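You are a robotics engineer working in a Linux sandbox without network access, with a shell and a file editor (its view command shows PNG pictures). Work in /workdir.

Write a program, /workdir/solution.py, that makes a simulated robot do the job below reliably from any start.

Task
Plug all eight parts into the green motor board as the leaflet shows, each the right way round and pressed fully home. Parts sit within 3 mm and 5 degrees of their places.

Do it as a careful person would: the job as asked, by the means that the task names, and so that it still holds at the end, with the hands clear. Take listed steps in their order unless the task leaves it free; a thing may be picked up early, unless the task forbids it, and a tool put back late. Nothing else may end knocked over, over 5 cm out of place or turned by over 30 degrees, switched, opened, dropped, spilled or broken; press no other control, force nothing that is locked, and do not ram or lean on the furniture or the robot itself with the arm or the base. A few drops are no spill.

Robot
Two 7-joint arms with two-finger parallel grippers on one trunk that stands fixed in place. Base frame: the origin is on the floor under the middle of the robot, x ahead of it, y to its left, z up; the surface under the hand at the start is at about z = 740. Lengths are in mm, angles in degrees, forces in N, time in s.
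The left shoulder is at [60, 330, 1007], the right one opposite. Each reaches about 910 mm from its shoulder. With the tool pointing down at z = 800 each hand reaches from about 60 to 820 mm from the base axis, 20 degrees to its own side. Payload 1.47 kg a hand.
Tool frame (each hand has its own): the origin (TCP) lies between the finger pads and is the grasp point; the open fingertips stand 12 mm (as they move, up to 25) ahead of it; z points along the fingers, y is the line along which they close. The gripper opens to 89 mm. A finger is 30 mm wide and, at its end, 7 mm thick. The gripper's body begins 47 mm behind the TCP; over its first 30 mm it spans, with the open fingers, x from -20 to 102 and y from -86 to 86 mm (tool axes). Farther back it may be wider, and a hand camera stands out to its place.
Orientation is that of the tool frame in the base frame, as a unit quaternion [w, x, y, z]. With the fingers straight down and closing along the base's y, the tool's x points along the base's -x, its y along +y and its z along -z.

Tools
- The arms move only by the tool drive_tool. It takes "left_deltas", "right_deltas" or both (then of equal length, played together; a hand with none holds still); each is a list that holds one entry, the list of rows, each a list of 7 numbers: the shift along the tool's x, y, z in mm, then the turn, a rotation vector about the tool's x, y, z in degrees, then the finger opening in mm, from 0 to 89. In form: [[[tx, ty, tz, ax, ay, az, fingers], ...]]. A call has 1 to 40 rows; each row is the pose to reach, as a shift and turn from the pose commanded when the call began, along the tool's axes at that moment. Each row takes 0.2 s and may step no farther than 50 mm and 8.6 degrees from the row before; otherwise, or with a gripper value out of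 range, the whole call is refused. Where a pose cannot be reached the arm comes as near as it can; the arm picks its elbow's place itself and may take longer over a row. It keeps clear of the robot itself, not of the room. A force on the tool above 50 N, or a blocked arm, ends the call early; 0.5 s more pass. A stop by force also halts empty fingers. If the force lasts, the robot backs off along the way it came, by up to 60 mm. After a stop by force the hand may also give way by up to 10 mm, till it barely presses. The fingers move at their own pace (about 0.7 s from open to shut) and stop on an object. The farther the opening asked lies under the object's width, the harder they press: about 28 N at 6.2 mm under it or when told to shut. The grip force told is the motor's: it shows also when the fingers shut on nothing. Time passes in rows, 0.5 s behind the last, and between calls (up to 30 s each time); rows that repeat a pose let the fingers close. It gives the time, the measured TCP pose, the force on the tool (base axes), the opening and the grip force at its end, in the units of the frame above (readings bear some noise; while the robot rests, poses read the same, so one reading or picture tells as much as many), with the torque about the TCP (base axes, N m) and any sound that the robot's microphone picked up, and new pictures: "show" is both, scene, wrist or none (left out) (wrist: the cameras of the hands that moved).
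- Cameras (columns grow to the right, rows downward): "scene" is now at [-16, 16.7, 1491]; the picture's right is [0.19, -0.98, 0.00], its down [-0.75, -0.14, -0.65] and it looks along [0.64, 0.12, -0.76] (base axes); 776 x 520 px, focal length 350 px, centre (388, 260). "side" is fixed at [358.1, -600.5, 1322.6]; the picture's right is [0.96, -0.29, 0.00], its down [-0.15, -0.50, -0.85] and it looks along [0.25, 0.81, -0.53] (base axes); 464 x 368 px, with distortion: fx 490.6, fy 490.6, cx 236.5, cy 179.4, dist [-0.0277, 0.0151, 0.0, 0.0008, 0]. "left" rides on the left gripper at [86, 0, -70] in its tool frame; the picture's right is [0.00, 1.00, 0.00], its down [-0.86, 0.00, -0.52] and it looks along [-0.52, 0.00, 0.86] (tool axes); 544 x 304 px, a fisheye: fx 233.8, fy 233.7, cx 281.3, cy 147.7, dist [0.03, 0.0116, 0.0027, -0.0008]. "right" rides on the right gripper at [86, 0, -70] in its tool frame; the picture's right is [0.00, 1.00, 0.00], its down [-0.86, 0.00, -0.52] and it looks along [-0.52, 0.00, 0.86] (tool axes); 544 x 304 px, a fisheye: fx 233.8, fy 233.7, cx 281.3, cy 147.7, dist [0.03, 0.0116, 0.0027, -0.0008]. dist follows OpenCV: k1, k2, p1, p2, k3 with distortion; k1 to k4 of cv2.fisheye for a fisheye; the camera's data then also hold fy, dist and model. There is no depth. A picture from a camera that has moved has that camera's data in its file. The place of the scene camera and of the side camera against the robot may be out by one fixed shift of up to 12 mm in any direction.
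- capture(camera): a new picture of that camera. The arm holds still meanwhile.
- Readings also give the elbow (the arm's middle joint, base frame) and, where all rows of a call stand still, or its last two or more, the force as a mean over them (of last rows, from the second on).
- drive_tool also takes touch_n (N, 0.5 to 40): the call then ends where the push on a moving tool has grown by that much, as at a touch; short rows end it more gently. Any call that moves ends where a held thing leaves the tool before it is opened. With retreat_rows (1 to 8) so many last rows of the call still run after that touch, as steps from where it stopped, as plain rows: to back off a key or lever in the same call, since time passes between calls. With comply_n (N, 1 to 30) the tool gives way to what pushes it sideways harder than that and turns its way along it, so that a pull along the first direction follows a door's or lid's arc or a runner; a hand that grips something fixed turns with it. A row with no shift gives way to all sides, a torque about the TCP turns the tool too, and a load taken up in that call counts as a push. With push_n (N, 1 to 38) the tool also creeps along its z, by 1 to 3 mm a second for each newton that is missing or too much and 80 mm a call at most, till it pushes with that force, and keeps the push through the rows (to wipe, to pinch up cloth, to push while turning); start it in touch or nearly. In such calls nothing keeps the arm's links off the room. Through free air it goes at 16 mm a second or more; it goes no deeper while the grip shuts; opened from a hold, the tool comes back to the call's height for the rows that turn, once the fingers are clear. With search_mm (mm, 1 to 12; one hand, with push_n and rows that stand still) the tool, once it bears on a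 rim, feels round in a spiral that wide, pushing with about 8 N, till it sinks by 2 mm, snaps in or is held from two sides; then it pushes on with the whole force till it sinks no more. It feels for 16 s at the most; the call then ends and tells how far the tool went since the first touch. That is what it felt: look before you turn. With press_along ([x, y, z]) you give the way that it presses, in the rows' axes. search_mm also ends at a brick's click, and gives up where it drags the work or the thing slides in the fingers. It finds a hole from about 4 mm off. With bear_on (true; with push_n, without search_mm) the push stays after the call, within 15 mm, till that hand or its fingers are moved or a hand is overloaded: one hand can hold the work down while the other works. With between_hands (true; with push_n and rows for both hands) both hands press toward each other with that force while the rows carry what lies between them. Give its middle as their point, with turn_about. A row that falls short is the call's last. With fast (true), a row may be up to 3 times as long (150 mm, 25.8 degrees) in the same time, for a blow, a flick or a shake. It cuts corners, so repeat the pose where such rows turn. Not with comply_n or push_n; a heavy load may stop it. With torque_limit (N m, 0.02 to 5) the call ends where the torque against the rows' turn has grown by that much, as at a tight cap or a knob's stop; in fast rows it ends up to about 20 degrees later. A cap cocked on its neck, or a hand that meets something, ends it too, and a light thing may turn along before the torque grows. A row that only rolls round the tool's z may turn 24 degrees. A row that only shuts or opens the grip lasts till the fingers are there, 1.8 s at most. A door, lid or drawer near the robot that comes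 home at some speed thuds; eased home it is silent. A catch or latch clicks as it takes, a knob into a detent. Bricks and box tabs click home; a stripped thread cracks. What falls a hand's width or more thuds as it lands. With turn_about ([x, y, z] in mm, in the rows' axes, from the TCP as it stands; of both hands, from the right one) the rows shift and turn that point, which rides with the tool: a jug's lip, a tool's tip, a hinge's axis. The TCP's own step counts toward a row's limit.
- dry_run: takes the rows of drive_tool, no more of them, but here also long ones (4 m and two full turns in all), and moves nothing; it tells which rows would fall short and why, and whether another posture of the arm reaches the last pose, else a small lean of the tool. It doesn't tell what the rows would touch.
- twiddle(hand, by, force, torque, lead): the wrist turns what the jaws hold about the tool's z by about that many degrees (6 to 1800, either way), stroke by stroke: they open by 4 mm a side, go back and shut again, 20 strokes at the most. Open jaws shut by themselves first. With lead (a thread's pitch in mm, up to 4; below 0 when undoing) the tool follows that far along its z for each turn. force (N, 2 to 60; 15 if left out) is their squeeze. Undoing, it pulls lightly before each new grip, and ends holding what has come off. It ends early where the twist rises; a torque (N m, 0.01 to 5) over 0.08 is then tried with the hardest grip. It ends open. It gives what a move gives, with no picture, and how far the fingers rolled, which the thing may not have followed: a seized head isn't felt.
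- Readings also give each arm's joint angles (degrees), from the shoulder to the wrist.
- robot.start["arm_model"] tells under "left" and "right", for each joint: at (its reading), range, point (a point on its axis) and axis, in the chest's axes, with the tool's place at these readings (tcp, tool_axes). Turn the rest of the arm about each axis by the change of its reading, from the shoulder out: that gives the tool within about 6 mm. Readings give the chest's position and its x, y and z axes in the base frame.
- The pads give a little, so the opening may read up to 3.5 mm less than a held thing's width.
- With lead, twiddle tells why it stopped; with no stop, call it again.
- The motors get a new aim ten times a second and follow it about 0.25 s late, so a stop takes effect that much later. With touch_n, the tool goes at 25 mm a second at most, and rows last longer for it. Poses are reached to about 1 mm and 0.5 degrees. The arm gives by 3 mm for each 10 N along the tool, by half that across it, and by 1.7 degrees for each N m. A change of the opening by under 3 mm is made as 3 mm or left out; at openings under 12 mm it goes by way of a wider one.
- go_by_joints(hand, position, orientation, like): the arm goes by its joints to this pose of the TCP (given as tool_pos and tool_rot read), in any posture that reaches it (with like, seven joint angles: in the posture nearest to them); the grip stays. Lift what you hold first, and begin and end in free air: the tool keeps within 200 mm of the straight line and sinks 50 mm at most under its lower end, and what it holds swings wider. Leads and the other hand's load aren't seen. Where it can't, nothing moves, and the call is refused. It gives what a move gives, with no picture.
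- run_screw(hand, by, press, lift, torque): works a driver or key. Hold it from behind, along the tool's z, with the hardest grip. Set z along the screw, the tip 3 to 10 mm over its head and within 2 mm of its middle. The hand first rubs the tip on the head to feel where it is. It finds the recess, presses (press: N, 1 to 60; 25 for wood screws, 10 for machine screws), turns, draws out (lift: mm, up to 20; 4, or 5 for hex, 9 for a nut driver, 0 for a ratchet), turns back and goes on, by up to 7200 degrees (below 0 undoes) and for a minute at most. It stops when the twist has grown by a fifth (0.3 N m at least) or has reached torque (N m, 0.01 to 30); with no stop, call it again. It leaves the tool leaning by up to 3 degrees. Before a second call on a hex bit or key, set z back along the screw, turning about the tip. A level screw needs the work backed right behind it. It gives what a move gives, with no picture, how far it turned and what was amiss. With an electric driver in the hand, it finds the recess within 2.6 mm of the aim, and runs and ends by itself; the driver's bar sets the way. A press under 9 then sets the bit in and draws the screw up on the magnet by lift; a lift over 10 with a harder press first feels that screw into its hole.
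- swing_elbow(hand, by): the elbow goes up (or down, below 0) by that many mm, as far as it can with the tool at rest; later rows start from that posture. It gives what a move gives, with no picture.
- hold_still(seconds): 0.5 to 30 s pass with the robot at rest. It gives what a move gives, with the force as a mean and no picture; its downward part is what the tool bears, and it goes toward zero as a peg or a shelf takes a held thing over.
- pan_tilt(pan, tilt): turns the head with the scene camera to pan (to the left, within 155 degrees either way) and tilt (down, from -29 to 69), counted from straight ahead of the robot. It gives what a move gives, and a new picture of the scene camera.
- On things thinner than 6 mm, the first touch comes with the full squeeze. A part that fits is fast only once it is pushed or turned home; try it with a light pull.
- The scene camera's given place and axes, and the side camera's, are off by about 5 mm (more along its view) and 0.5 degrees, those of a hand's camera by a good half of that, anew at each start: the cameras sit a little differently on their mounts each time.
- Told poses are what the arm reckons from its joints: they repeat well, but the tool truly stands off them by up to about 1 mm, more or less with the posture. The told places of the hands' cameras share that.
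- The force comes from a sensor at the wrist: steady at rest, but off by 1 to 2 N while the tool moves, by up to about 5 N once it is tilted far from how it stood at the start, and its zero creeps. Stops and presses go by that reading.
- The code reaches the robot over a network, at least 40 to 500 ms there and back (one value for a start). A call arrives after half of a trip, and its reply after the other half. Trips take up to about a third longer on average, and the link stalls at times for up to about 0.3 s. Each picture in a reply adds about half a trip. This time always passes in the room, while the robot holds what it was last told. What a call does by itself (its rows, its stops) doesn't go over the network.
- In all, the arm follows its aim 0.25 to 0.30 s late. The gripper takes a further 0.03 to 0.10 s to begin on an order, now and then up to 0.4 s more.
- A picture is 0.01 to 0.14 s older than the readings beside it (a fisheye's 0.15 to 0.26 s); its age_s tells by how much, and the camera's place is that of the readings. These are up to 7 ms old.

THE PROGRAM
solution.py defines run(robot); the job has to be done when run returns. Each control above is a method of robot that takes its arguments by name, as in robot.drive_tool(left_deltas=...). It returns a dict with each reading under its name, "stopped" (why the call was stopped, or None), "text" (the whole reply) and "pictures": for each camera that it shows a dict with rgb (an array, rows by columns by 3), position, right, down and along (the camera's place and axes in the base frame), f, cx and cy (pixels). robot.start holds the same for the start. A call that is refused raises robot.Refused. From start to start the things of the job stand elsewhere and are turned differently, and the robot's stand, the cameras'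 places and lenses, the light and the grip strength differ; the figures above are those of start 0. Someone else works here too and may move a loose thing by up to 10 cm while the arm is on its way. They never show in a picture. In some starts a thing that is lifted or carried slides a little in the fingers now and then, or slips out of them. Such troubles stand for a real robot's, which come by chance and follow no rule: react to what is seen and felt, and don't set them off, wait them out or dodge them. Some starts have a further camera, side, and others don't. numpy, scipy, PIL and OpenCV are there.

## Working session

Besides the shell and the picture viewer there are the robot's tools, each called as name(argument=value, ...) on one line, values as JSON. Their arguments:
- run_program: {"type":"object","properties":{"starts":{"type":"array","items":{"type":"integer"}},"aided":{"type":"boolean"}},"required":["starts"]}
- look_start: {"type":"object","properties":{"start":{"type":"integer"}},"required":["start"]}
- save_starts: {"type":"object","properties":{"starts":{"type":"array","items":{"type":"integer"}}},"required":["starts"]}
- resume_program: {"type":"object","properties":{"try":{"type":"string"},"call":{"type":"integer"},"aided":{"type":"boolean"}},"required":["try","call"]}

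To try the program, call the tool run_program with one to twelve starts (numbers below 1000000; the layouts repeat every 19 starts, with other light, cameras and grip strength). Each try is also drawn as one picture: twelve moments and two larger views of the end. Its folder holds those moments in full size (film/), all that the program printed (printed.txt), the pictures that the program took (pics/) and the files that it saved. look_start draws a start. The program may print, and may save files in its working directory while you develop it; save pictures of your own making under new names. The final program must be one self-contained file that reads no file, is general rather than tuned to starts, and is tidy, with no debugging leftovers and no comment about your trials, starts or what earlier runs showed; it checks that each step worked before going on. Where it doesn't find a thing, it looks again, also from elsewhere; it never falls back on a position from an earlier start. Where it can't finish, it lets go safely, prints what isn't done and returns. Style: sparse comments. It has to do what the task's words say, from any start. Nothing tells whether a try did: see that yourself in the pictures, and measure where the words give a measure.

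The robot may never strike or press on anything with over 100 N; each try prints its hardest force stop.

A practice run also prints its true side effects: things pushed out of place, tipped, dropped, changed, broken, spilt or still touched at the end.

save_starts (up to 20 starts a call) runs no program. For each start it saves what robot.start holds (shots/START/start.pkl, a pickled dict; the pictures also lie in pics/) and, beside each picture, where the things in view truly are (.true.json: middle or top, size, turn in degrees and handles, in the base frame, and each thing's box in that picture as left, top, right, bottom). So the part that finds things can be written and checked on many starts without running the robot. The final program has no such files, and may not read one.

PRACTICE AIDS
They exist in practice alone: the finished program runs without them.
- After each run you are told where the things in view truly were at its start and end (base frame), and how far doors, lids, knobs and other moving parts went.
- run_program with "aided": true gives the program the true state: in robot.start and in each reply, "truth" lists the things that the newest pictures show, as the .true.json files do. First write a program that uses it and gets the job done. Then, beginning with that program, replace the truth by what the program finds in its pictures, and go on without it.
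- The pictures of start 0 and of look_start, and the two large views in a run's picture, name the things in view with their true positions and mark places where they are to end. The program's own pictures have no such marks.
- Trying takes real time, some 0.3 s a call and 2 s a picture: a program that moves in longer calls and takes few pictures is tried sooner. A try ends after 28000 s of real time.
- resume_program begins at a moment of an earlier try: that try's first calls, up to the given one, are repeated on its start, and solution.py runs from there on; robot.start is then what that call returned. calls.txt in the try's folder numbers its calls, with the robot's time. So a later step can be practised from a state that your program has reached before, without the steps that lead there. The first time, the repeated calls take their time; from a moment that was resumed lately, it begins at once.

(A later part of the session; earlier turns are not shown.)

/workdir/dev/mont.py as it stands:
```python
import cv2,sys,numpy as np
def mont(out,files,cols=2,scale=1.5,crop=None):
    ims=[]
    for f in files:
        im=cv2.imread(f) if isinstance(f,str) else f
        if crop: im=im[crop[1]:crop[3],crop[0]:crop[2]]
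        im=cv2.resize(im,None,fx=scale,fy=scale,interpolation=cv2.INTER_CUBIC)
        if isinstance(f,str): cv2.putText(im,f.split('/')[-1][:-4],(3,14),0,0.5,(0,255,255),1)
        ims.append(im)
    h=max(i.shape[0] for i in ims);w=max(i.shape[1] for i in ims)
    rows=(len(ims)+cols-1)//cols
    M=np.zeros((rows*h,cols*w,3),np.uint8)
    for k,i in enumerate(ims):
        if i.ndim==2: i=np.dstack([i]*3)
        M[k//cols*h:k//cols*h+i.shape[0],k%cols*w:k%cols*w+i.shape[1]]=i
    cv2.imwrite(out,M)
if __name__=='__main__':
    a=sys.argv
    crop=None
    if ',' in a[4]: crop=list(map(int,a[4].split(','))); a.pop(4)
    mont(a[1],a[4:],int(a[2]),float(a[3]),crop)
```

```bash
cd /workdir && cat src/30_track.py src/32_calibrate.py src/35_search.py src/40_scene.py
```

```text
# ---------------------------------------------------------------- fitting models to pictures

LINE_AT, LINE_ALONG = printed_lines()


def edge_marks(shape, view, T, span, others=(), margin=.6):
    i, width = shape.outline(apply(inv(T), view.eye[:3, 3]))
    i = i[width * view.data['f'] > 3.5]
    i = i[in_sight(view, apply(T, shape.at[i]), others, margin)]
    return find_marks(view, inv(view.eye) @ T, shape.at[i], shape.along[i], span)


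def line_marks(view, T, span, others):
    i = in_sight(view, apply(T, LINE_AT), others)
    return find_marks(view, inv(view.eye) @ T, LINE_AT[i], LINE_ALONG[i], span, lines=True)


class Fit:
    """A pose refined on marks(view, pose, span); it may move by spread in the given frame."""

    def __init__(self, marks, views, T, frame, spread, spans, least=8):
        x, rest = np.zeros(6), inv(frame) @ T
        eyes = [inv(v.eye) @ frame for v in views]

        def misses(x):
            moved = step(x) @ rest
            return np.concatenate([miss(v, e @ moved, m) for v, e, m in zip(views, eyes, good)])

        for span in spans:
            found = [marks(v, frame @ step(x) @ rest, span) for v in views]
            good = [strong(m, least) for m in found]
            x = settle(x, spread, misses, span * .6)
        self.pose, self.moved = frame @ step(x) @ rest, x
        self.count, self.sought = int((np.abs(misses(x)) < .8).sum()), sum(len(m[0]) for m in found)
        self.support = self.count / max(1, self.sought)


def fit_part(kind, views, T, spread, others=(), axes=None, spans=(5, 3, 2, 1.5), margin=.6):
    return Fit(lambda v, T, span: edge_marks(kind.shape, v, T, span, others, margin),
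               views, T, pose(apply(T, kind.middle), axes), spread, spans)


def finger_edges(opening):
    t, w, rows = tip_reach(opening), opening / 2, []
    for k in (-1, 1):
        rows += [(15.85, k * (w + 6.95), t - s, *Z) for s in np.arange(3, 14, 1.5)]
        rows += [(15.85, k * (w + s), t - 2.54, *Y) for s in (3.4, 4, 4.6, 5.2)]
        rows += [(s, k * (w + .2), t - 1.22, *X) for s in range(-12, 11, 3)]
        rows += [(-14.43, k * (w + .2), t - s, *Z) for s in range(5, 30, 3)]
    return np.hsplit(np.array(rows), 2)


def calibrate(camera, views):
    """Finds the camera's place from the fingers' outlines over the bare table; gives the share that fits."""
    def misses(x):
        return np.concatenate([miss(v, inv(CAMERA @ step(x[:6])), m, x) for v, m in zip(views, good)])

    table = np.median(views[0].rgb[60:200, 200:360].reshape(-1, 3), 0)
    camera.white = table / table.mean()
    camera.correct(Camera.USUAL)
    for span in (12, 8, 5, 3, 2, 1.5):
        found = [find_marks(v, inv(camera.mount), *finger_edges(v.opening), span) for v in views]
        good = [strong(m, 15) for m in found]
        camera.correct(settle(camera.error, Camera.SPREAD, misses, span / 2, Camera.USUAL))
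    return (np.abs(misses(camera.error)) < .8).sum() / sum(len(m[0]) for m in found)


# ---------------------------------------------------------------- finding things

REGION = box(600, 130, 700, 860, 0, 1000)


def find_slabs(views, slab, z):
    """The likeliest poses of a slab's top on the level z, but for a half turn."""
    cell = 2.
    grid = np.dstack(np.meshgrid(*(np.arange(a, b, cell) for a, b in zip(REGION.lo[:2], REGION.hi[:2])), [z]))
    hits, seen = np.zeros((2, *grid.shape[:2]), np.float32)
    for v in views:
        uv = v.pixels(grid)
        clear = sample(np.float32(v.clear), uv) * v.shows(uv)
        hits += sample(np.float32(v.masks[slab.colour]), uv) * clear
        seen += clear
    votes = np.float32((hits - .3 * seen) / np.maximum(seen, 1))
    patch = np.dstack([*np.indices((141, 141))[::-1] * cell - 70 * cell, np.zeros((141, 141))])
    yaws = range(0, 180, 2)
    shapes = [np.float32((np.abs(apply(turn(Z, -a), patch)) < (slab.hi - slab.lo) / 2).all(-1)) for a in yaws]
    scores = np.array([cv2.filter2D(votes, -1, s / s.sum(), borderType=cv2.BORDER_CONSTANT) for s in shapes])
    for _ in range(3):
        k, i, j = np.unravel_index(scores.argmax(), scores.shape)
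        if scores[k, i, j] > .05:
            yield pose(grid[i, j]) @ turn(Z, yaws[k])
        scores[:, norm(grid - grid[i, j]) < 100] = 0


class Thing:
    def __init__(self, kind, T, trust=1.):
        self.kind, self.pose, self.trust = kind, T, trust

    @property
    def middle(self):
        return apply(self.pose, self.kind.middle)

    @property
    def solid(self):
        return self.kind.prisms, self.pose

    @property
    def lowest(self):
        return apply(self.pose, self.kind.cloud)[:, 2].min()

    def distance(self, point):
        return min(p.outside(apply(inv(self.pose), point)) for p in self.kind.prisms)


class Evidence:
    """For each pixel and colour, how much it speaks for a thing that the scene doesn't account for."""
    PAD = 130

    def __init__(self, view, slabs, solids):
        self.view, self.ink = view, {name: i for i, name in enumerate(view.masks, 1)}
        self.known, self.layers = np.zeros_like(view.clear), {}
        labels = np.full(view.clear.shape, self.ink['grey'], np.uint8)
        for slab, T in slabs:
            for z in (slab.z0, slab.z1):
                p = apply(inv(T), view.on_level(T[2, 3] + z))[..., :2]
                labels[((p > slab.lo[:2]) & (p < slab.hi[:2])).all(-1)] = self.ink[slab.colour]
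        self.expect(labels)
        self.account(solids)

    def expect(self, labels):
        for name, i in self.ink.items():
            self.known |= (cv2.dilate(np.uint8(labels == i), np.ones((3, 3))) > 0) & self.view.masks[name]
        self.layers = {}

    def account(self, solids):
        labels = np.zeros(self.known.shape, np.uint8)
        for prisms, T in sorted(solids, key=lambda s: s[1][2, 3]):
            self.view.paint(labels, [p for p in prisms if not p.thin], T, self.ink)
        self.expect(labels)

    def gains(self, kind):
        if kind not in self.layers:
            masks, clear = self.view.masks, self.view.clear
            layers = [(.9 * masks[c] - .3) * ~masks[kind.colours[0]] if c == 'pin' else
                      1.3 * masks[c] - .3 - self.known for c in kind.colours]
            layers = np.float32(np.dstack(layers + [0 * clear] * (4 - len(layers))) * clear[..., None])
            self.layers[kind] = cv2.copyMakeBorder(layers, *[self.PAD] * 4, cv2.BORDER_CONSTANT)
        return self.layers[kind]

    def match(self, kind, T, reach=0):
        """Gain and area (in mm2) of a thing at T, shifted in the picture by reach at most, and its bearing."""
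        view, middle = self.view, apply(T, kind.middle)
        uv, scale = view.pixels(middle), norm(middle - view.eye[:3, 3]) / view.data['f']
        half, reach = int(kind.radius / scale * 1.3) + 2, int(reach / scale)
        if not view.shows(uv, -10) or half + reach > self.PAD - 12:
            return 0., 0., view.rays(uv)
        corner = np.int32(uv) - half
        drawn = np.zeros((2 * half, 2 * half, 4), np.float32)
        view.paint(drawn, kind.prisms, T, dict(zip(kind.colours, np.eye(4).tolist())), corner)
        (a, b), (c, d) = corner + self.PAD - reach, corner + self.PAD + 2 * half + reach
        window = self.gains(kind)[b:d, a:c]
        if reach:
            _, gain, _, at = cv2.minMaxLoc(cv2.matchTemplate(window, drawn, cv2.TM_CCORR))
            return gain * scale ** 2, 0., view.rays(uv + at - reach)
        return np.vdot(window, drawn) * scale ** 2, drawn[window != 0].sum() * scale ** 2, view.rays(uv)

    def blobs(self, kind, z=TABLE + 20):
        """Points on the level z where the kind's own colour shows unaccounted for."""
        view = self.view
        points = view.on_level(z)
        mask = view.masks[kind.colours[0]] & ~self.known & view.clear & (REGION.outside(points) < 0)
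        mask = cv2.morphologyEx(np.uint8(mask), cv2.MORPH_OPEN, np.ones((2, 2)))
        scale = (view.eye[2, 3] - z) * 1.2 / view.data['f']
        weight = cv2.GaussianBlur(np.float32(mask), (0, 0), kind.radius * .45 / scale)
        found = []
        while len(found) < 12 and weight.max() > .08:
            at = np.unravel_index(weight.argmax(), weight.shape)
            found.append(points[at])
            weight[norm(points - points[at]) < kind.radius * 1.5 + 4] = 0
        return found


def likeness(kind, evidence, T):
    """The summed gain, and its share of the most that it could be."""
    gain, area = np.sum([e.match(kind, T)[:2] for e in evidence], 0)
    return gain, gain / max(area, 60)


def recognise(kind, evidence, seed, level, others):
    """The likeliest thing of this kind near seed; level(point) gives the height of what it may lie on."""
    tried = []
    for rest in kind.rests:
        guesses = []
        for yaw in range(0, (1, 360, 180)[kind.order] if abs(rest[2, 2]) > .99 else 360, 15):
            T = shift(*seed[:2], level(seed)) @ turn(Z, yaw) @ rest
            A, b, total = np.diag([1e-3, 1e-3, .02]), np.zeros(3), 0
            for e in evidence:
                gain, _, ray = e.match(kind, T, 9)
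                across = (np.eye(3) - np.outer(ray, ray)) * (gain > 0)
                A, b, total = A + across, b + across @ (e.view.eye[:3, 3] - apply(T, kind.middle)), total + gain
            T = pose(np.linalg.solve(A, b)) @ T
            guesses.append((total + likeness(kind, evidence, T)[0], T, rest))
        tried += sorted(guesses, key=lambda g: -g[0])[:3]
    results = [(0, None)]
    for total, T, rest in sorted(tried, key=lambda g: -g[0])[:8]:
        if total < 100:
            break
        for spread, favour in (((4, 4, 4, .1, .1, 10), 1.15), ((4, 4, 4, 10, 10, 10), 1)):
            fit = fit_part(kind, [e.view for e in evidence], T, spread, others, spans=(6, 4, 3, 2, 1.5))
            gain, share = likeness(kind, evidence, fit.pose)
            thing = Thing(kind, fit.pose, share * (.5 + fit.support))
            floats = thing.lowest - level(thing.middle)
            likely = np.interp(floats, (-7, -3, 3, 7), (.5, 1, 1, .9))
            results.append((gain * favour * (1 + fit.support) * likely, thing))
    return max(results, key=lambda r: r[0])[1]


# ---------------------------------------------------------------- the scene

class Ground:
    """Flat slabs with fittings on them; its frame lies on the top slab."""

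    def __init__(self, slabs, fittings):
        self.slabs, self.fittings, self.pose = slabs, fittings, None
        self.shape = Shape(slabs[-self.OUTLINED:], 3)

    def marks(self, view, T, span, others):
        return edge_marks(self.shape, view, T, span, [(self.fittings, T), *others])

    def fit(self, views, T, others, spans):
        return Fit(functools.partial(self.marks, others=others), views, T, T, (4, 4, 2, .3, .3, 2), spans, 6)

    def accept(self, fit):
        if fit.support > self.LEAST and fit.count > 35:
            self.pose = fit.pose
        return self.pose is fit.pose

    def find(self, views, others=()):
        top = self.slabs[-1]
        for guess in find_slabs(views, top, TABLE - self.slabs[0].z0):
            starts = [guess @ turn(Z, a) @ shift(*-(top.lo + top.hi)[:2] / 2) for a in self.TURNS]
            fits = [self.fit(views, T, others, (7, 5, 3, 2, 1.5)) for T in starts]
            if self.accept(max(fits, key=lambda f: f.count)):
                return True
        return False

    def follow(self, views, others=()):
        """Tells whether the views show it at or near its place; None if they hardly show that place."""
        fit = self.fit(views, self.pose, others, (6, 4, 3, 2, 1.5))
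        return None if fit.sought < 80 else self.accept(fit)


class Tray(Ground):
    NAME, OUTLINED, LEAST, TURNS = 'tray', 2, .4, (0, 90, 180, 270)

    def __init__(self):
        super().__init__([box(0, 0, 170, 190, -12, -4, 'wood'), box(0, 7.5, 160, 165, -4, 0, 'foam')],
                         [box(0, 5, 8.5, 22.5, 0, 6)])


class Board(Ground):
    NAME, OUTLINED, LEAST, TURNS = 'board', 1, .4, (0, 180)

    def __init__(self):
        super().__init__([box(0, 0, 190, 130, -17.6, -11.6), box(0, 0, 169.9, 109.9, -1.6, 0, 'board')], [])
        self.fill([])

    def fill(self, sockets):
        self.filled = sockets
        self.fittings = [p for s in SOCKETS for p in s.fittings] + [p for s in sockets for p in s.part]

    def marks(self, view, T, span, others):
        lines = line_marks(view, T, span, [(self.fittings, T), *others])
        if span < 2.5:
            return lines
        return tuple(map(np.concatenate, zip(lines, super().marks(view, T, span, others))))


class Relief:
    """The heights round a point, grown by ever wider margins (sideways, upward)."""
    CELL, SIZE = .5, 440
    MARGINS, MERITS = ((.8, .5), (2, .5), (3.5, .5), (3.5, 2.5)), (-np.inf, -1, -.4, -.08, 0)

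    def __init__(self, solids, centre, bias=0.):
        self.corner = centre[:2] - self.CELL * self.SIZE / 2
        heights = np.full((self.SIZE, self.SIZE), TABLE, np.float32)
        for c in sorted((apply(T, p.corners) for prisms, T in solids for p in prisms), key=lambda c: c[:, 2].max()):
            cv2.fillConvexPoly(heights, cv2.convexHull(np.int32((c[:, :2] - self.corner) / self.CELL + .5)),
                               float(c[:, 2].max()))
        self.heights = np.array([
            cv2.dilate(heights, cv2.getStructuringElement(cv2.MORPH_ELLIPSE, (2 * round(side / self.CELL) + 1,) * 2))
            + up + bias for side, up in self.MARGINS])

    def room(self, tools, opening):
        """Merits for the room that the fingers have at tool poses that are turned alike."""
        points = finger_cloud(round(opening)) @ tools[0, :3, :3].T
        points = points[points[:, 2] + tools[:, 2, 3].min() < self.heights.max()] + tools[:, None, :3, 3]
        i, j = np.moveaxis(np.clip((points[..., :2] - self.corner) / self.CELL + .5, 0, self.SIZE - 1).astype(int), 2, 0)
        return np.take(self.MERITS, (self.heights[:, j, i] < points[..., 2]).all(2).sum(0))


@functools.cache
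def finger_cloud(opening):
    return cloud(fingers(opening, 0), 4)


class Scene:
    """What is known of the board, the tray, the leaflet and the loose parts."""

    def __init__(self):
        self.board, self.tray = self.grounds = Board(), Tray()
        self.leaflet, self.loose, self.hint = None, [], None

    def slabs(self):
        return [(s, g.pose) for g in self.grounds for s in g.slabs]

    def solids(self, but=None):
        return [(g.fittings, g.pose) for g in self.grounds] + [t.solid for t in self.loose if t is not but]

    def level(self, point):
        return max([TABLE] + [T[2, 3] + s.z1 for s, T in self.slabs()
                              if s.outside(np.r_[apply(inv(T), point)[:2], s.z1 - .1]) < 0])

    def relief(self, centre, but=None, bias=0.):
        return Relief([([s], T) for s, T in self.slabs()] + self.solids(but), centre, bias)

    def around(self, thing):
        """The relief round a part, counted from its underside where it rests on a slab or the table."""
        bias = thing.lowest - self.level(thing.middle)
        return self.relief(thing.middle, thing, bias if bias < 3.5 else 0)

    def evidence(self, views):
        return [Evidence(v, self.slabs(), self.solids()) for v in views]

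    def find_leaflet(self, views):
        """Its pictures of the board give it away."""
        points = np.concatenate([v.on_level(TABLE + 20)[cv2.erode(np.uint8(
            (v.masks['board'] | v.masks['green']) & v.clear), np.ones((4, 4))) > 0] for v in views])
        points = points[(norm(points - self.board.pose[:3, 3]) > 125) & (norm(points - self.tray.pose[:3, 3]) > 115)
                        & (points[:, 0] > self.board.pose[0, 3] + 60) & (norm(points[:, :2]) < 1500)]
        if len(points) > 200:
            self.leaflet = Prism(points[ConvexHull(points[:, :2]).vertices, :2], 0, 1200, None)

    def clear(self, points, margin=20):
        return self.leaflet is None or self.leaflet.outside(points).min() > margin

    def update(self, views, centre, wanted):
        """Makes out the loose parts round centre; those of the wanted kind always anew."""
        def near(point):
            return norm((point - centre)[:2]) < 70

        before, self.loose = self.loose, []
        evidence = self.evidence(views)
        self.loose = [t for t in before if not near(t.middle)
                      or t.kind is not wanted and likeness(t.kind, evidence, t.pose)[1] > .25]
        for e in evidence:
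            e.account([t.solid for t in self.loose])
        for kind in dict.fromkeys(s.kind for s in SOCKETS if s not in self.board.filled):
            tried = []
            for seed in [b for e in evidence for b in e.blobs(kind) if near(b)]:
                if all(norm(seed - s) > 14 for s in tried) and all(t.distance(seed) > 2 for t in self.loose):
                    tried.append(seed)
                    thing = recognise(kind, evidence, seed, self.level, self.solids())
                    if thing and thing.trust > .25 and all(t.distance(thing.middle) > 1 for t in self.loose):
                        self.add(thing)
                        for e in evidence:
                            e.account([thing.solid])

    def add(self, thing):
        self.loose.insert(0, thing)

    def forget(self, kind, point, within=30):
        self.loose = [t for t in self.loose if t.kind is not kind or norm((t.middle - point)[:2]) > within]

    def closest(self, kind, point, within=np.inf):
        things = [t for t in self.loose if t.kind is kind and norm((t.middle - point)[:2]) < within]
        return min(things, key=lambda t: norm(t.middle - point), default=None)

    def misfit(self, socket, views):
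        """How the part in a socket stands off its home (shift and turn); None if there is no part."""
        kind, home, filled = socket.kind, self.board.pose @ socket.pose, self.board.filled
        self.forget(kind, home[:3, 3])
        self.board.fill([s for s in filled if s is not socket])
        evidence, others = self.evidence(views), self.solids()
        self.board.fill(filled)
        results = []
        for high in (0, kind.travel / 2, kind.travel):
            fit = fit_part(kind, views, raised(home, high), (1.5, 1.5, 3, 3, 3, 2), others)
            gain, share = likeness(kind, evidence, fit.pose)
            results.append((gain * (1 + fit.support), share * (.5 + fit.support), fit.pose))
        _, trust, T = max(results, key=lambda r: r[0])
        T = pose(-kind.middle) @ inv(home) @ T @ pose(kind.middle)
        note('misfit', kind.name, unstep(T), trust)
        return unstep(T) * (1, 1, 1, 1, 1, kind.order > 0) if trust > .2 else None

    def free_spots(self):
        """Bare places on the table in front of the work, which both hands reach."""
        spots = [np.array([x, y, TABLE]) for x in (420, 380, 340) for y in range(-120, 121, 40)]
        return [p for p in spots if all(norm((t.middle - p)[:2]) > 75 for t in self.loose) and all(
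            g.slabs[0].outside(apply(inv(g.pose), p + Z)) > 65 for g in self.grounds)]
```

```bash
cd /workdir && cat src/45_reach.py src/55_grips.py dev/debug.py dev/lib.py; ls runs/013_start0; wc runs/013_start0/notes.txt
```

```text
# ---------------------------------------------------------------- the arms

CRUISE = TABLE + 58


class Chain:
    """An arm's kinematics."""
    EASY = np.array([0., 25, 0, 115, 0, 50, 0])

    def __init__(self, start, side):
        model = start['arm_model'][side]
        chest = pose(start['chest position'], np.transpose(start['chest axes']))
        self.at, (self.lo, self.hi) = np.array(model['at']), np.transpose(model['range'])
        self.points, self.axes = apply(chest, model['point']), unit(model['axis'] @ chest[:3, :3].T)
        self.tool = chest @ pose(model['tcp'], Rotation.from_matrix(np.transpose(model['tool_axes'])).as_matrix())
        self.shoulder = self.points[0]

    def forward(self, q):
        """The tool's pose, and each joint's point and axis."""
        T, points, axes = np.eye(4), [], []
        for p, a, d in zip(self.points, self.axes, q - self.at):
            points.append(apply(T, p))
            axes.append(T[:3, :3] @ a)
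            R = cv2.Rodrigues(np.radians(d) * a)[0]
            T = T @ pose(p - R @ p, R)
        return T @ self.tool, np.array(points), np.array(axes)

    def solve(self, goal):
        """Joint angles with the elbow up and well inside their ranges, or None."""
        wrist = apply(goal, (0, 0, -247)) - self.shoulder
        if norm(wrist) > 730:
            return None
        for roll in (0,) if goal[2, 2] < -.85 else (0, 35, -35):
            q = self.EASY.copy()
            q[0], q[2] = heading(wrist) * self.axes[0, 2], roll
            T, _, axes = self.forward(q)
            q[6] = np.clip(unstep(goal @ inv(T))[3:] @ axes[6], -150, 150)
            if self.converge(q, goal):
                return q
        return None

    def converge(self, q, goal):
        ease = np.array([1, 1, .15, 1, .7, 1, 1])
        for _ in range(25):
            T, points, axes = self.forward(q)
            error = np.r_[(goal[:3, 3] - T[:3, 3]) / 4, unstep(goal @ inv(T))[3:]]
            if norm(error) < .2:
                return ((q > self.lo + (12, 12, 12, 38, 12, 12, 20)).all() and (q < self.hi - 20).all()
                        and points[3:, 2].min() > TABLE + 90)
            J = np.c_[np.cross(axes, T[:3, 3] - points) * np.pi / 720, axes].T * ease
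            d = ease * (J.T @ np.linalg.solve(J @ J.T + .003 * np.eye(6), error))
            q += d * min(1, 25 / np.abs(d).max())
        return False


def to_station(T):
    """Position, swing away from straight down (a rotation vector's x and y), and spin."""
    swing = unit(np.cross(-Z, T[:3, 2])) * angle(-Z, T[:3, 2])
    return np.r_[T[:3, 3], swing[:2], heading((step([0, 0, 0, *-swing]) @ T)[:, 0])]


def from_station(s):
    return step([*s[:5], 0]) @ aim((0, 0, 0), s[5])


# ---------------------------------------------------------------- choosing grips

SLACK = 6.


class Grips:
    """The ways to hold a kind, as tool poses in its frame; those of a family are turned alike."""

    def __init__(self, kind):
        self.kind, self.families, rows = kind, [], []
        for (handle, axis, merit), side, roll in itertools.product(kind.handles, (1, -1), range(0, 360, 10)):
            ahead = turn(axis, roll)[:3, :3] @ (-Z if axis[2] == 0 else X)
            frame = pose((handle.lo + handle.hi) / 2, np.c_[np.cross(side * axis, ahead), side * axis, ahead])
            family = list(self.family(handle, frame, merit))
            if family:
                self.families.append(np.arange(len(family)) + len(rows))
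                rows += family
        self.poses, self.width, self.merit, off_centre, low, high = map(np.array, zip(*rows))
        lean = np.degrees(np.arccos(np.clip(-self.poses[:, 2, 2], -1, 1)))
        self.seating = np.where((lean < 25) & (off_centre < 5.5), -.035 * lean - .03 * off_centre, -np.inf)
        self.lower = (lean > 85) & (high < kind.split - 1)
        self.upper = (lean < 25) & (low > kind.split + 1)

    def family(self, handle, frame, merit):
        kind, back = self.kind, inv(frame)
        face, body, middle = apply(back, cloud([handle], 1)), apply(back, kind.cloud), apply(back, kind.middle)
        width = np.ptp(face[:, 1])
        face = face[face[:, 1] > width / 2 - .01][:, ::2]
        wider = body[np.abs(body[:, 1]) > width / 2 + .7][:, ::2]
        for x, z in itertools.product(np.arange(-21, 22, 1.5), face[:, 1].min() + np.arange(2, 13, 1)):
            pad = face[(np.abs(face[:, 0] - x) < 14.3) & (face[:, 1] < z - .9)]
            if len(pad) < 6 or ((np.abs(wider[:, 0] - x) < 16.5) & (wider[:, 1] < z + 1.3)).any():
                continue
            centre = pad.mean(0)
            overhang = np.clip(abs(centre[0] - x) - 11, 0, None)
            score = (min(norm(pad.std(0)) / 4.6, 1) + np.interp(z - pad[:, 1].min(), (0, 7, 11), (0, 1, 1.05)) + merit
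                     - .1 * overhang - .015 * (abs(x - middle[0]) + norm(centre - middle[::2])))
            tips = apply(frame, [(x - 15, 0, z), (x + 15, 0, z)])[:, 2]
            yield (frame @ shift(x, 0, z - tip_reach(width)), width, score,
                   norm(apply(frame, (centre[0], 0, centre[1]))[:2]), tips.min(), tips.max())

    def options(self, arm, T, relief, among=True, steepest=36):
        """For each grip of a part at T: its merit there (-inf if it can't be had), and the tool's pose."""
        merit, best = np.full(len(self.poses), -np.inf), np.zeros_like(self.poses)
        among = np.broadcast_to(among, merit.shape)
        for spin, rows in itertools.product(self.kind.spins, self.families):
            rows = rows[among[rows]]
            tools = T @ spin @ self.poses[rows]
            if not len(rows) or angle(tools[0, :3, 2], -Z) > steepest:
                continue
            room = relief.room(tools, self.width[rows[0]] + SLACK)
            tool = tools[np.argmax(room + self.merit[rows])]
            if np.isfinite(room).any() and arm.reaches(tool) and arm.reaches(tool @ shift(z=-40)):
                twist = abs(wrap(heading(tool[:, 0]) - arm.outward(tool[:3, 3])))
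                room -= .008 * angle(tool[:3, 2], -Z) + .004 * max(twist - 100, 0) + .0005 * twist
                better = room > merit[rows]
                merit[rows[better]], best[rows[better]] = room[better], tools[better]
        return merit, best

    def leaders(self, merit, count):
        """The best grip of each of the best families."""
        best = [rows[merit[rows].argmax()] for rows in self.families]
        return sorted((i for i in best if np.isfinite(merit[i])), key=lambda i: -merit[i])[:count]

    def clash(self, giver, taker):
        """Whether two hands with these grips would meet, also while the taker looks from either side."""
        back = inv(self.poses[giver]) @ self.poses[taker]
        digits = finger_cloud(round(self.width[taker] + SLACK))
        for offset in (np.eye(4), *TAKER_VIEWS):
            for points, margin in ((digits, 1), (HAND_CLOUD, 10)):
                points = apply(back @ offset, points)
                if (any(p.outside(points).min() < margin for p in fingers(self.width[giver] + SLACK))
                        or any(p.outside(points).min() < 10 for p in HAND)):
                    return True
        return False


grips = functools.cache(Grips)
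TAKER_VIEWS = shift(0, -40, -40), shift(0, 40, -40), shift(0, 0, -25)
ATTITUDES = np.array([from_station([0, 0, 0, *(tilt * turn(Z, way)[:2, 0]), spin])
                      for tilt in range(0, 91, 15) for way in range(0, 360, 20 if tilt else 360)
                      for spin in range(0, 360, 20)])


def meeting(giver, taker, give, take):
    """A pose for a part in the air where two arms can have these grips on it, or None."""
    parts = ATTITUDES @ inv(take)
    strain = 0
    for arm, tools in ((giver, parts @ give), (taker, parts @ take)):
        strain += np.arccos(tools[:, :3, 2] @ unit(np.array([.45, -.5 * arm.sign, -.74]))) ** 2
        strain += .3 * np.clip(-tools[:, 2, 0], 0, 1) ** 2 - .1 * tools[:, 0, 0]
    for high, i in itertools.product((70, 110, 160), np.argsort(strain)[:40]):
        T = pose((430, 40 * giver.sign, TABLE + high), parts[i, :3, :3])
        needed = [(giver, T @ give), (taker, T @ take), (giver, T @ give @ shift(z=-70)),
                  (taker, T @ take @ shift(z=-170)), *((taker, T @ take @ v) for v in TAKER_VIEWS[:2])]
        if all(arm.reaches(tool) for arm, tool in needed):
            return T
    return None


import pickle, time, traceback
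np.set_printoptions(precision=1, suppress=True, linewidth=200)
_LOG, _job, _notes = [], [], open('notes.txt', 'w')
_print = print
def _fmt(a):
    if isinstance(a, (float, np.floating)): return '%.2f' % a
    if isinstance(a, (tuple, list)): return '(' + ' '.join(map(_fmt, a)) + ')'
    return str(a)
def note(*args):
    _notes.write('%3d %3d ' % (_calls[0], len(_LOG)) + ' '.join(map(_fmt, args)) + '\n'); _notes.flush()
def print(*args):
    note('>>>', *args)
    if 'is home' not in str(args[0]): _print(*args)
_calls = [0]
_read = Arm.read
def read(self, reply):
    if reply is not self.robot.start: _calls[0] += 1
    if reply.get('stopped') and 'as much as was asked' not in reply['stopped']: note('STOP', reply['stopped'][:160])
    for line in reply['text'].split('\n'):
        if 'sound' in line or 'heard' in line: note('SOUND', line[:150])
    _read(self, reply)
Arm.read = read
_look = Arm.look
def look(self):
    v = _look(self)
    sc = self.scene
    _LOG.append(dict(side=self.side, data=v.data, tool=v.tool, opening=v.opening, truth=self.reply.get('truth'), call=_calls[0],
                     held=self.held and (self.held.kind.name, self.held.pose.copy()), board=sc.board.pose, tray=sc.tray.pose,
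                     filled=[SOCKETS.index(s) for s in sc.board.filled], loose=[(t.kind.name, t.pose) for t in sc.loose]))
    if self.held and self.reply.get('truth'):
        k = self.held.kind; c = apply(v.tool @ self.held.pose, (0, 0, max(p.z1 for p in k.prisms) / 2))
        t = [t for t in self.reply['truth'] if t['name'] == k.name]
        if t:
            t = min(t, key=lambda t: norm(c - t['centre']))
            note('    true-in-hand', v.tool[:3, :3].T @ (t['centre'] - c), 'tilt', t['tilt'], round(angle((v.tool @ self.held.pose)[:3, 2], Z)))
    return v
Arm.look = look
_jump = Arm.jump
def jump(self, goal):
    note('jump', self.side, goal[:3, 3], self.joints.round()); _jump(self, goal)
Arm.jump = jump
_init = Job.__init__
def init(self, robot): _init(self, robot); _job.append(self)
Job.__init__ = init
_run = run
def run(robot):
    t0 = time.process_time()
    try: _run(robot)
    except Exception: _print(traceback.format_exc()[-900:]); note(traceback.format_exc())
    j = _job[0]
    _print('filled', len(j.board.filled), 'calls', _calls[0], 'pics', len(_LOG), 'cpu', round(time.process_time() - t0))
    for e in _LOG: e['data'] = dict(e['data'], rgb=cv2.imencode('.png', np.ascontiguousarray(e['data']['rgb']))[1])
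    pickle.dump(dict(log=_LOG, cams={a.side: (a.camera.error, a.camera.white) for a in j.arms},
                     leaflet=j.scene.leaflet and j.scene.leaflet.outline), open('log.pkl', 'wb'))
import glob,pickle,sys,os
sys.path.insert(0,'/workdir/dev')
for _f in sorted(glob.glob('/workdir/src/*.py')):
    exec(compile(open(_f).read(),_f,'exec'))
from mont import mont
os.chdir('/workdir')
np.set_printoptions(precision=2,suppress=True,linewidth=170)
def crop(view,c,half=(60,48),k=4,gamma=.7):
    c=np.round(c).astype(int)
    im=cv2.copyMakeBorder(view.rgb[...,::-1],200,200,200,200,0)[c[1]+200-half[1]:c[1]+200+half[1],c[0]+200-half[0]:c[0]+200+half[0]]
    im=cv2.resize((255*(im/255.)**gamma).astype(np.uint8),None,fx=k,fy=k,interpolation=cv2.INTER_CUBIC)
    def dots(uv,col):
        for u in (uv-c+half+.5)*k-.5: cv2.circle(im,(int(u[0]*16),int(u[1]*16)),16,col,-1,cv2.LINE_AA,4)
    return im,dots
def load12(s):
    log=pickle.load(open(f'/workdir/runs/012_start{s}/log.pkl','rb')); out=[]; cams={}
    for side in ('left','right'):
        cams[side]=Camera()
        sup=calibrate(cams[side],[View(e[2],e[3],e[4],cams[side]) for e in log if e[0]==side and e[1]=='fingers'])
        cams[side].sup=sup
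    for e in log:
        v=View(e[2],e[3],e[4],cams[e[0]]); v.tag,v.side,v.truth=e[1],e[0],e[5]; out.append(v)
    return out,cams
calls.txt
film
film.png
log.pkl
notes.txt
pics
printed.txt
solution.py
  280  3027 15616 runs/013_start0/notes.txt
```

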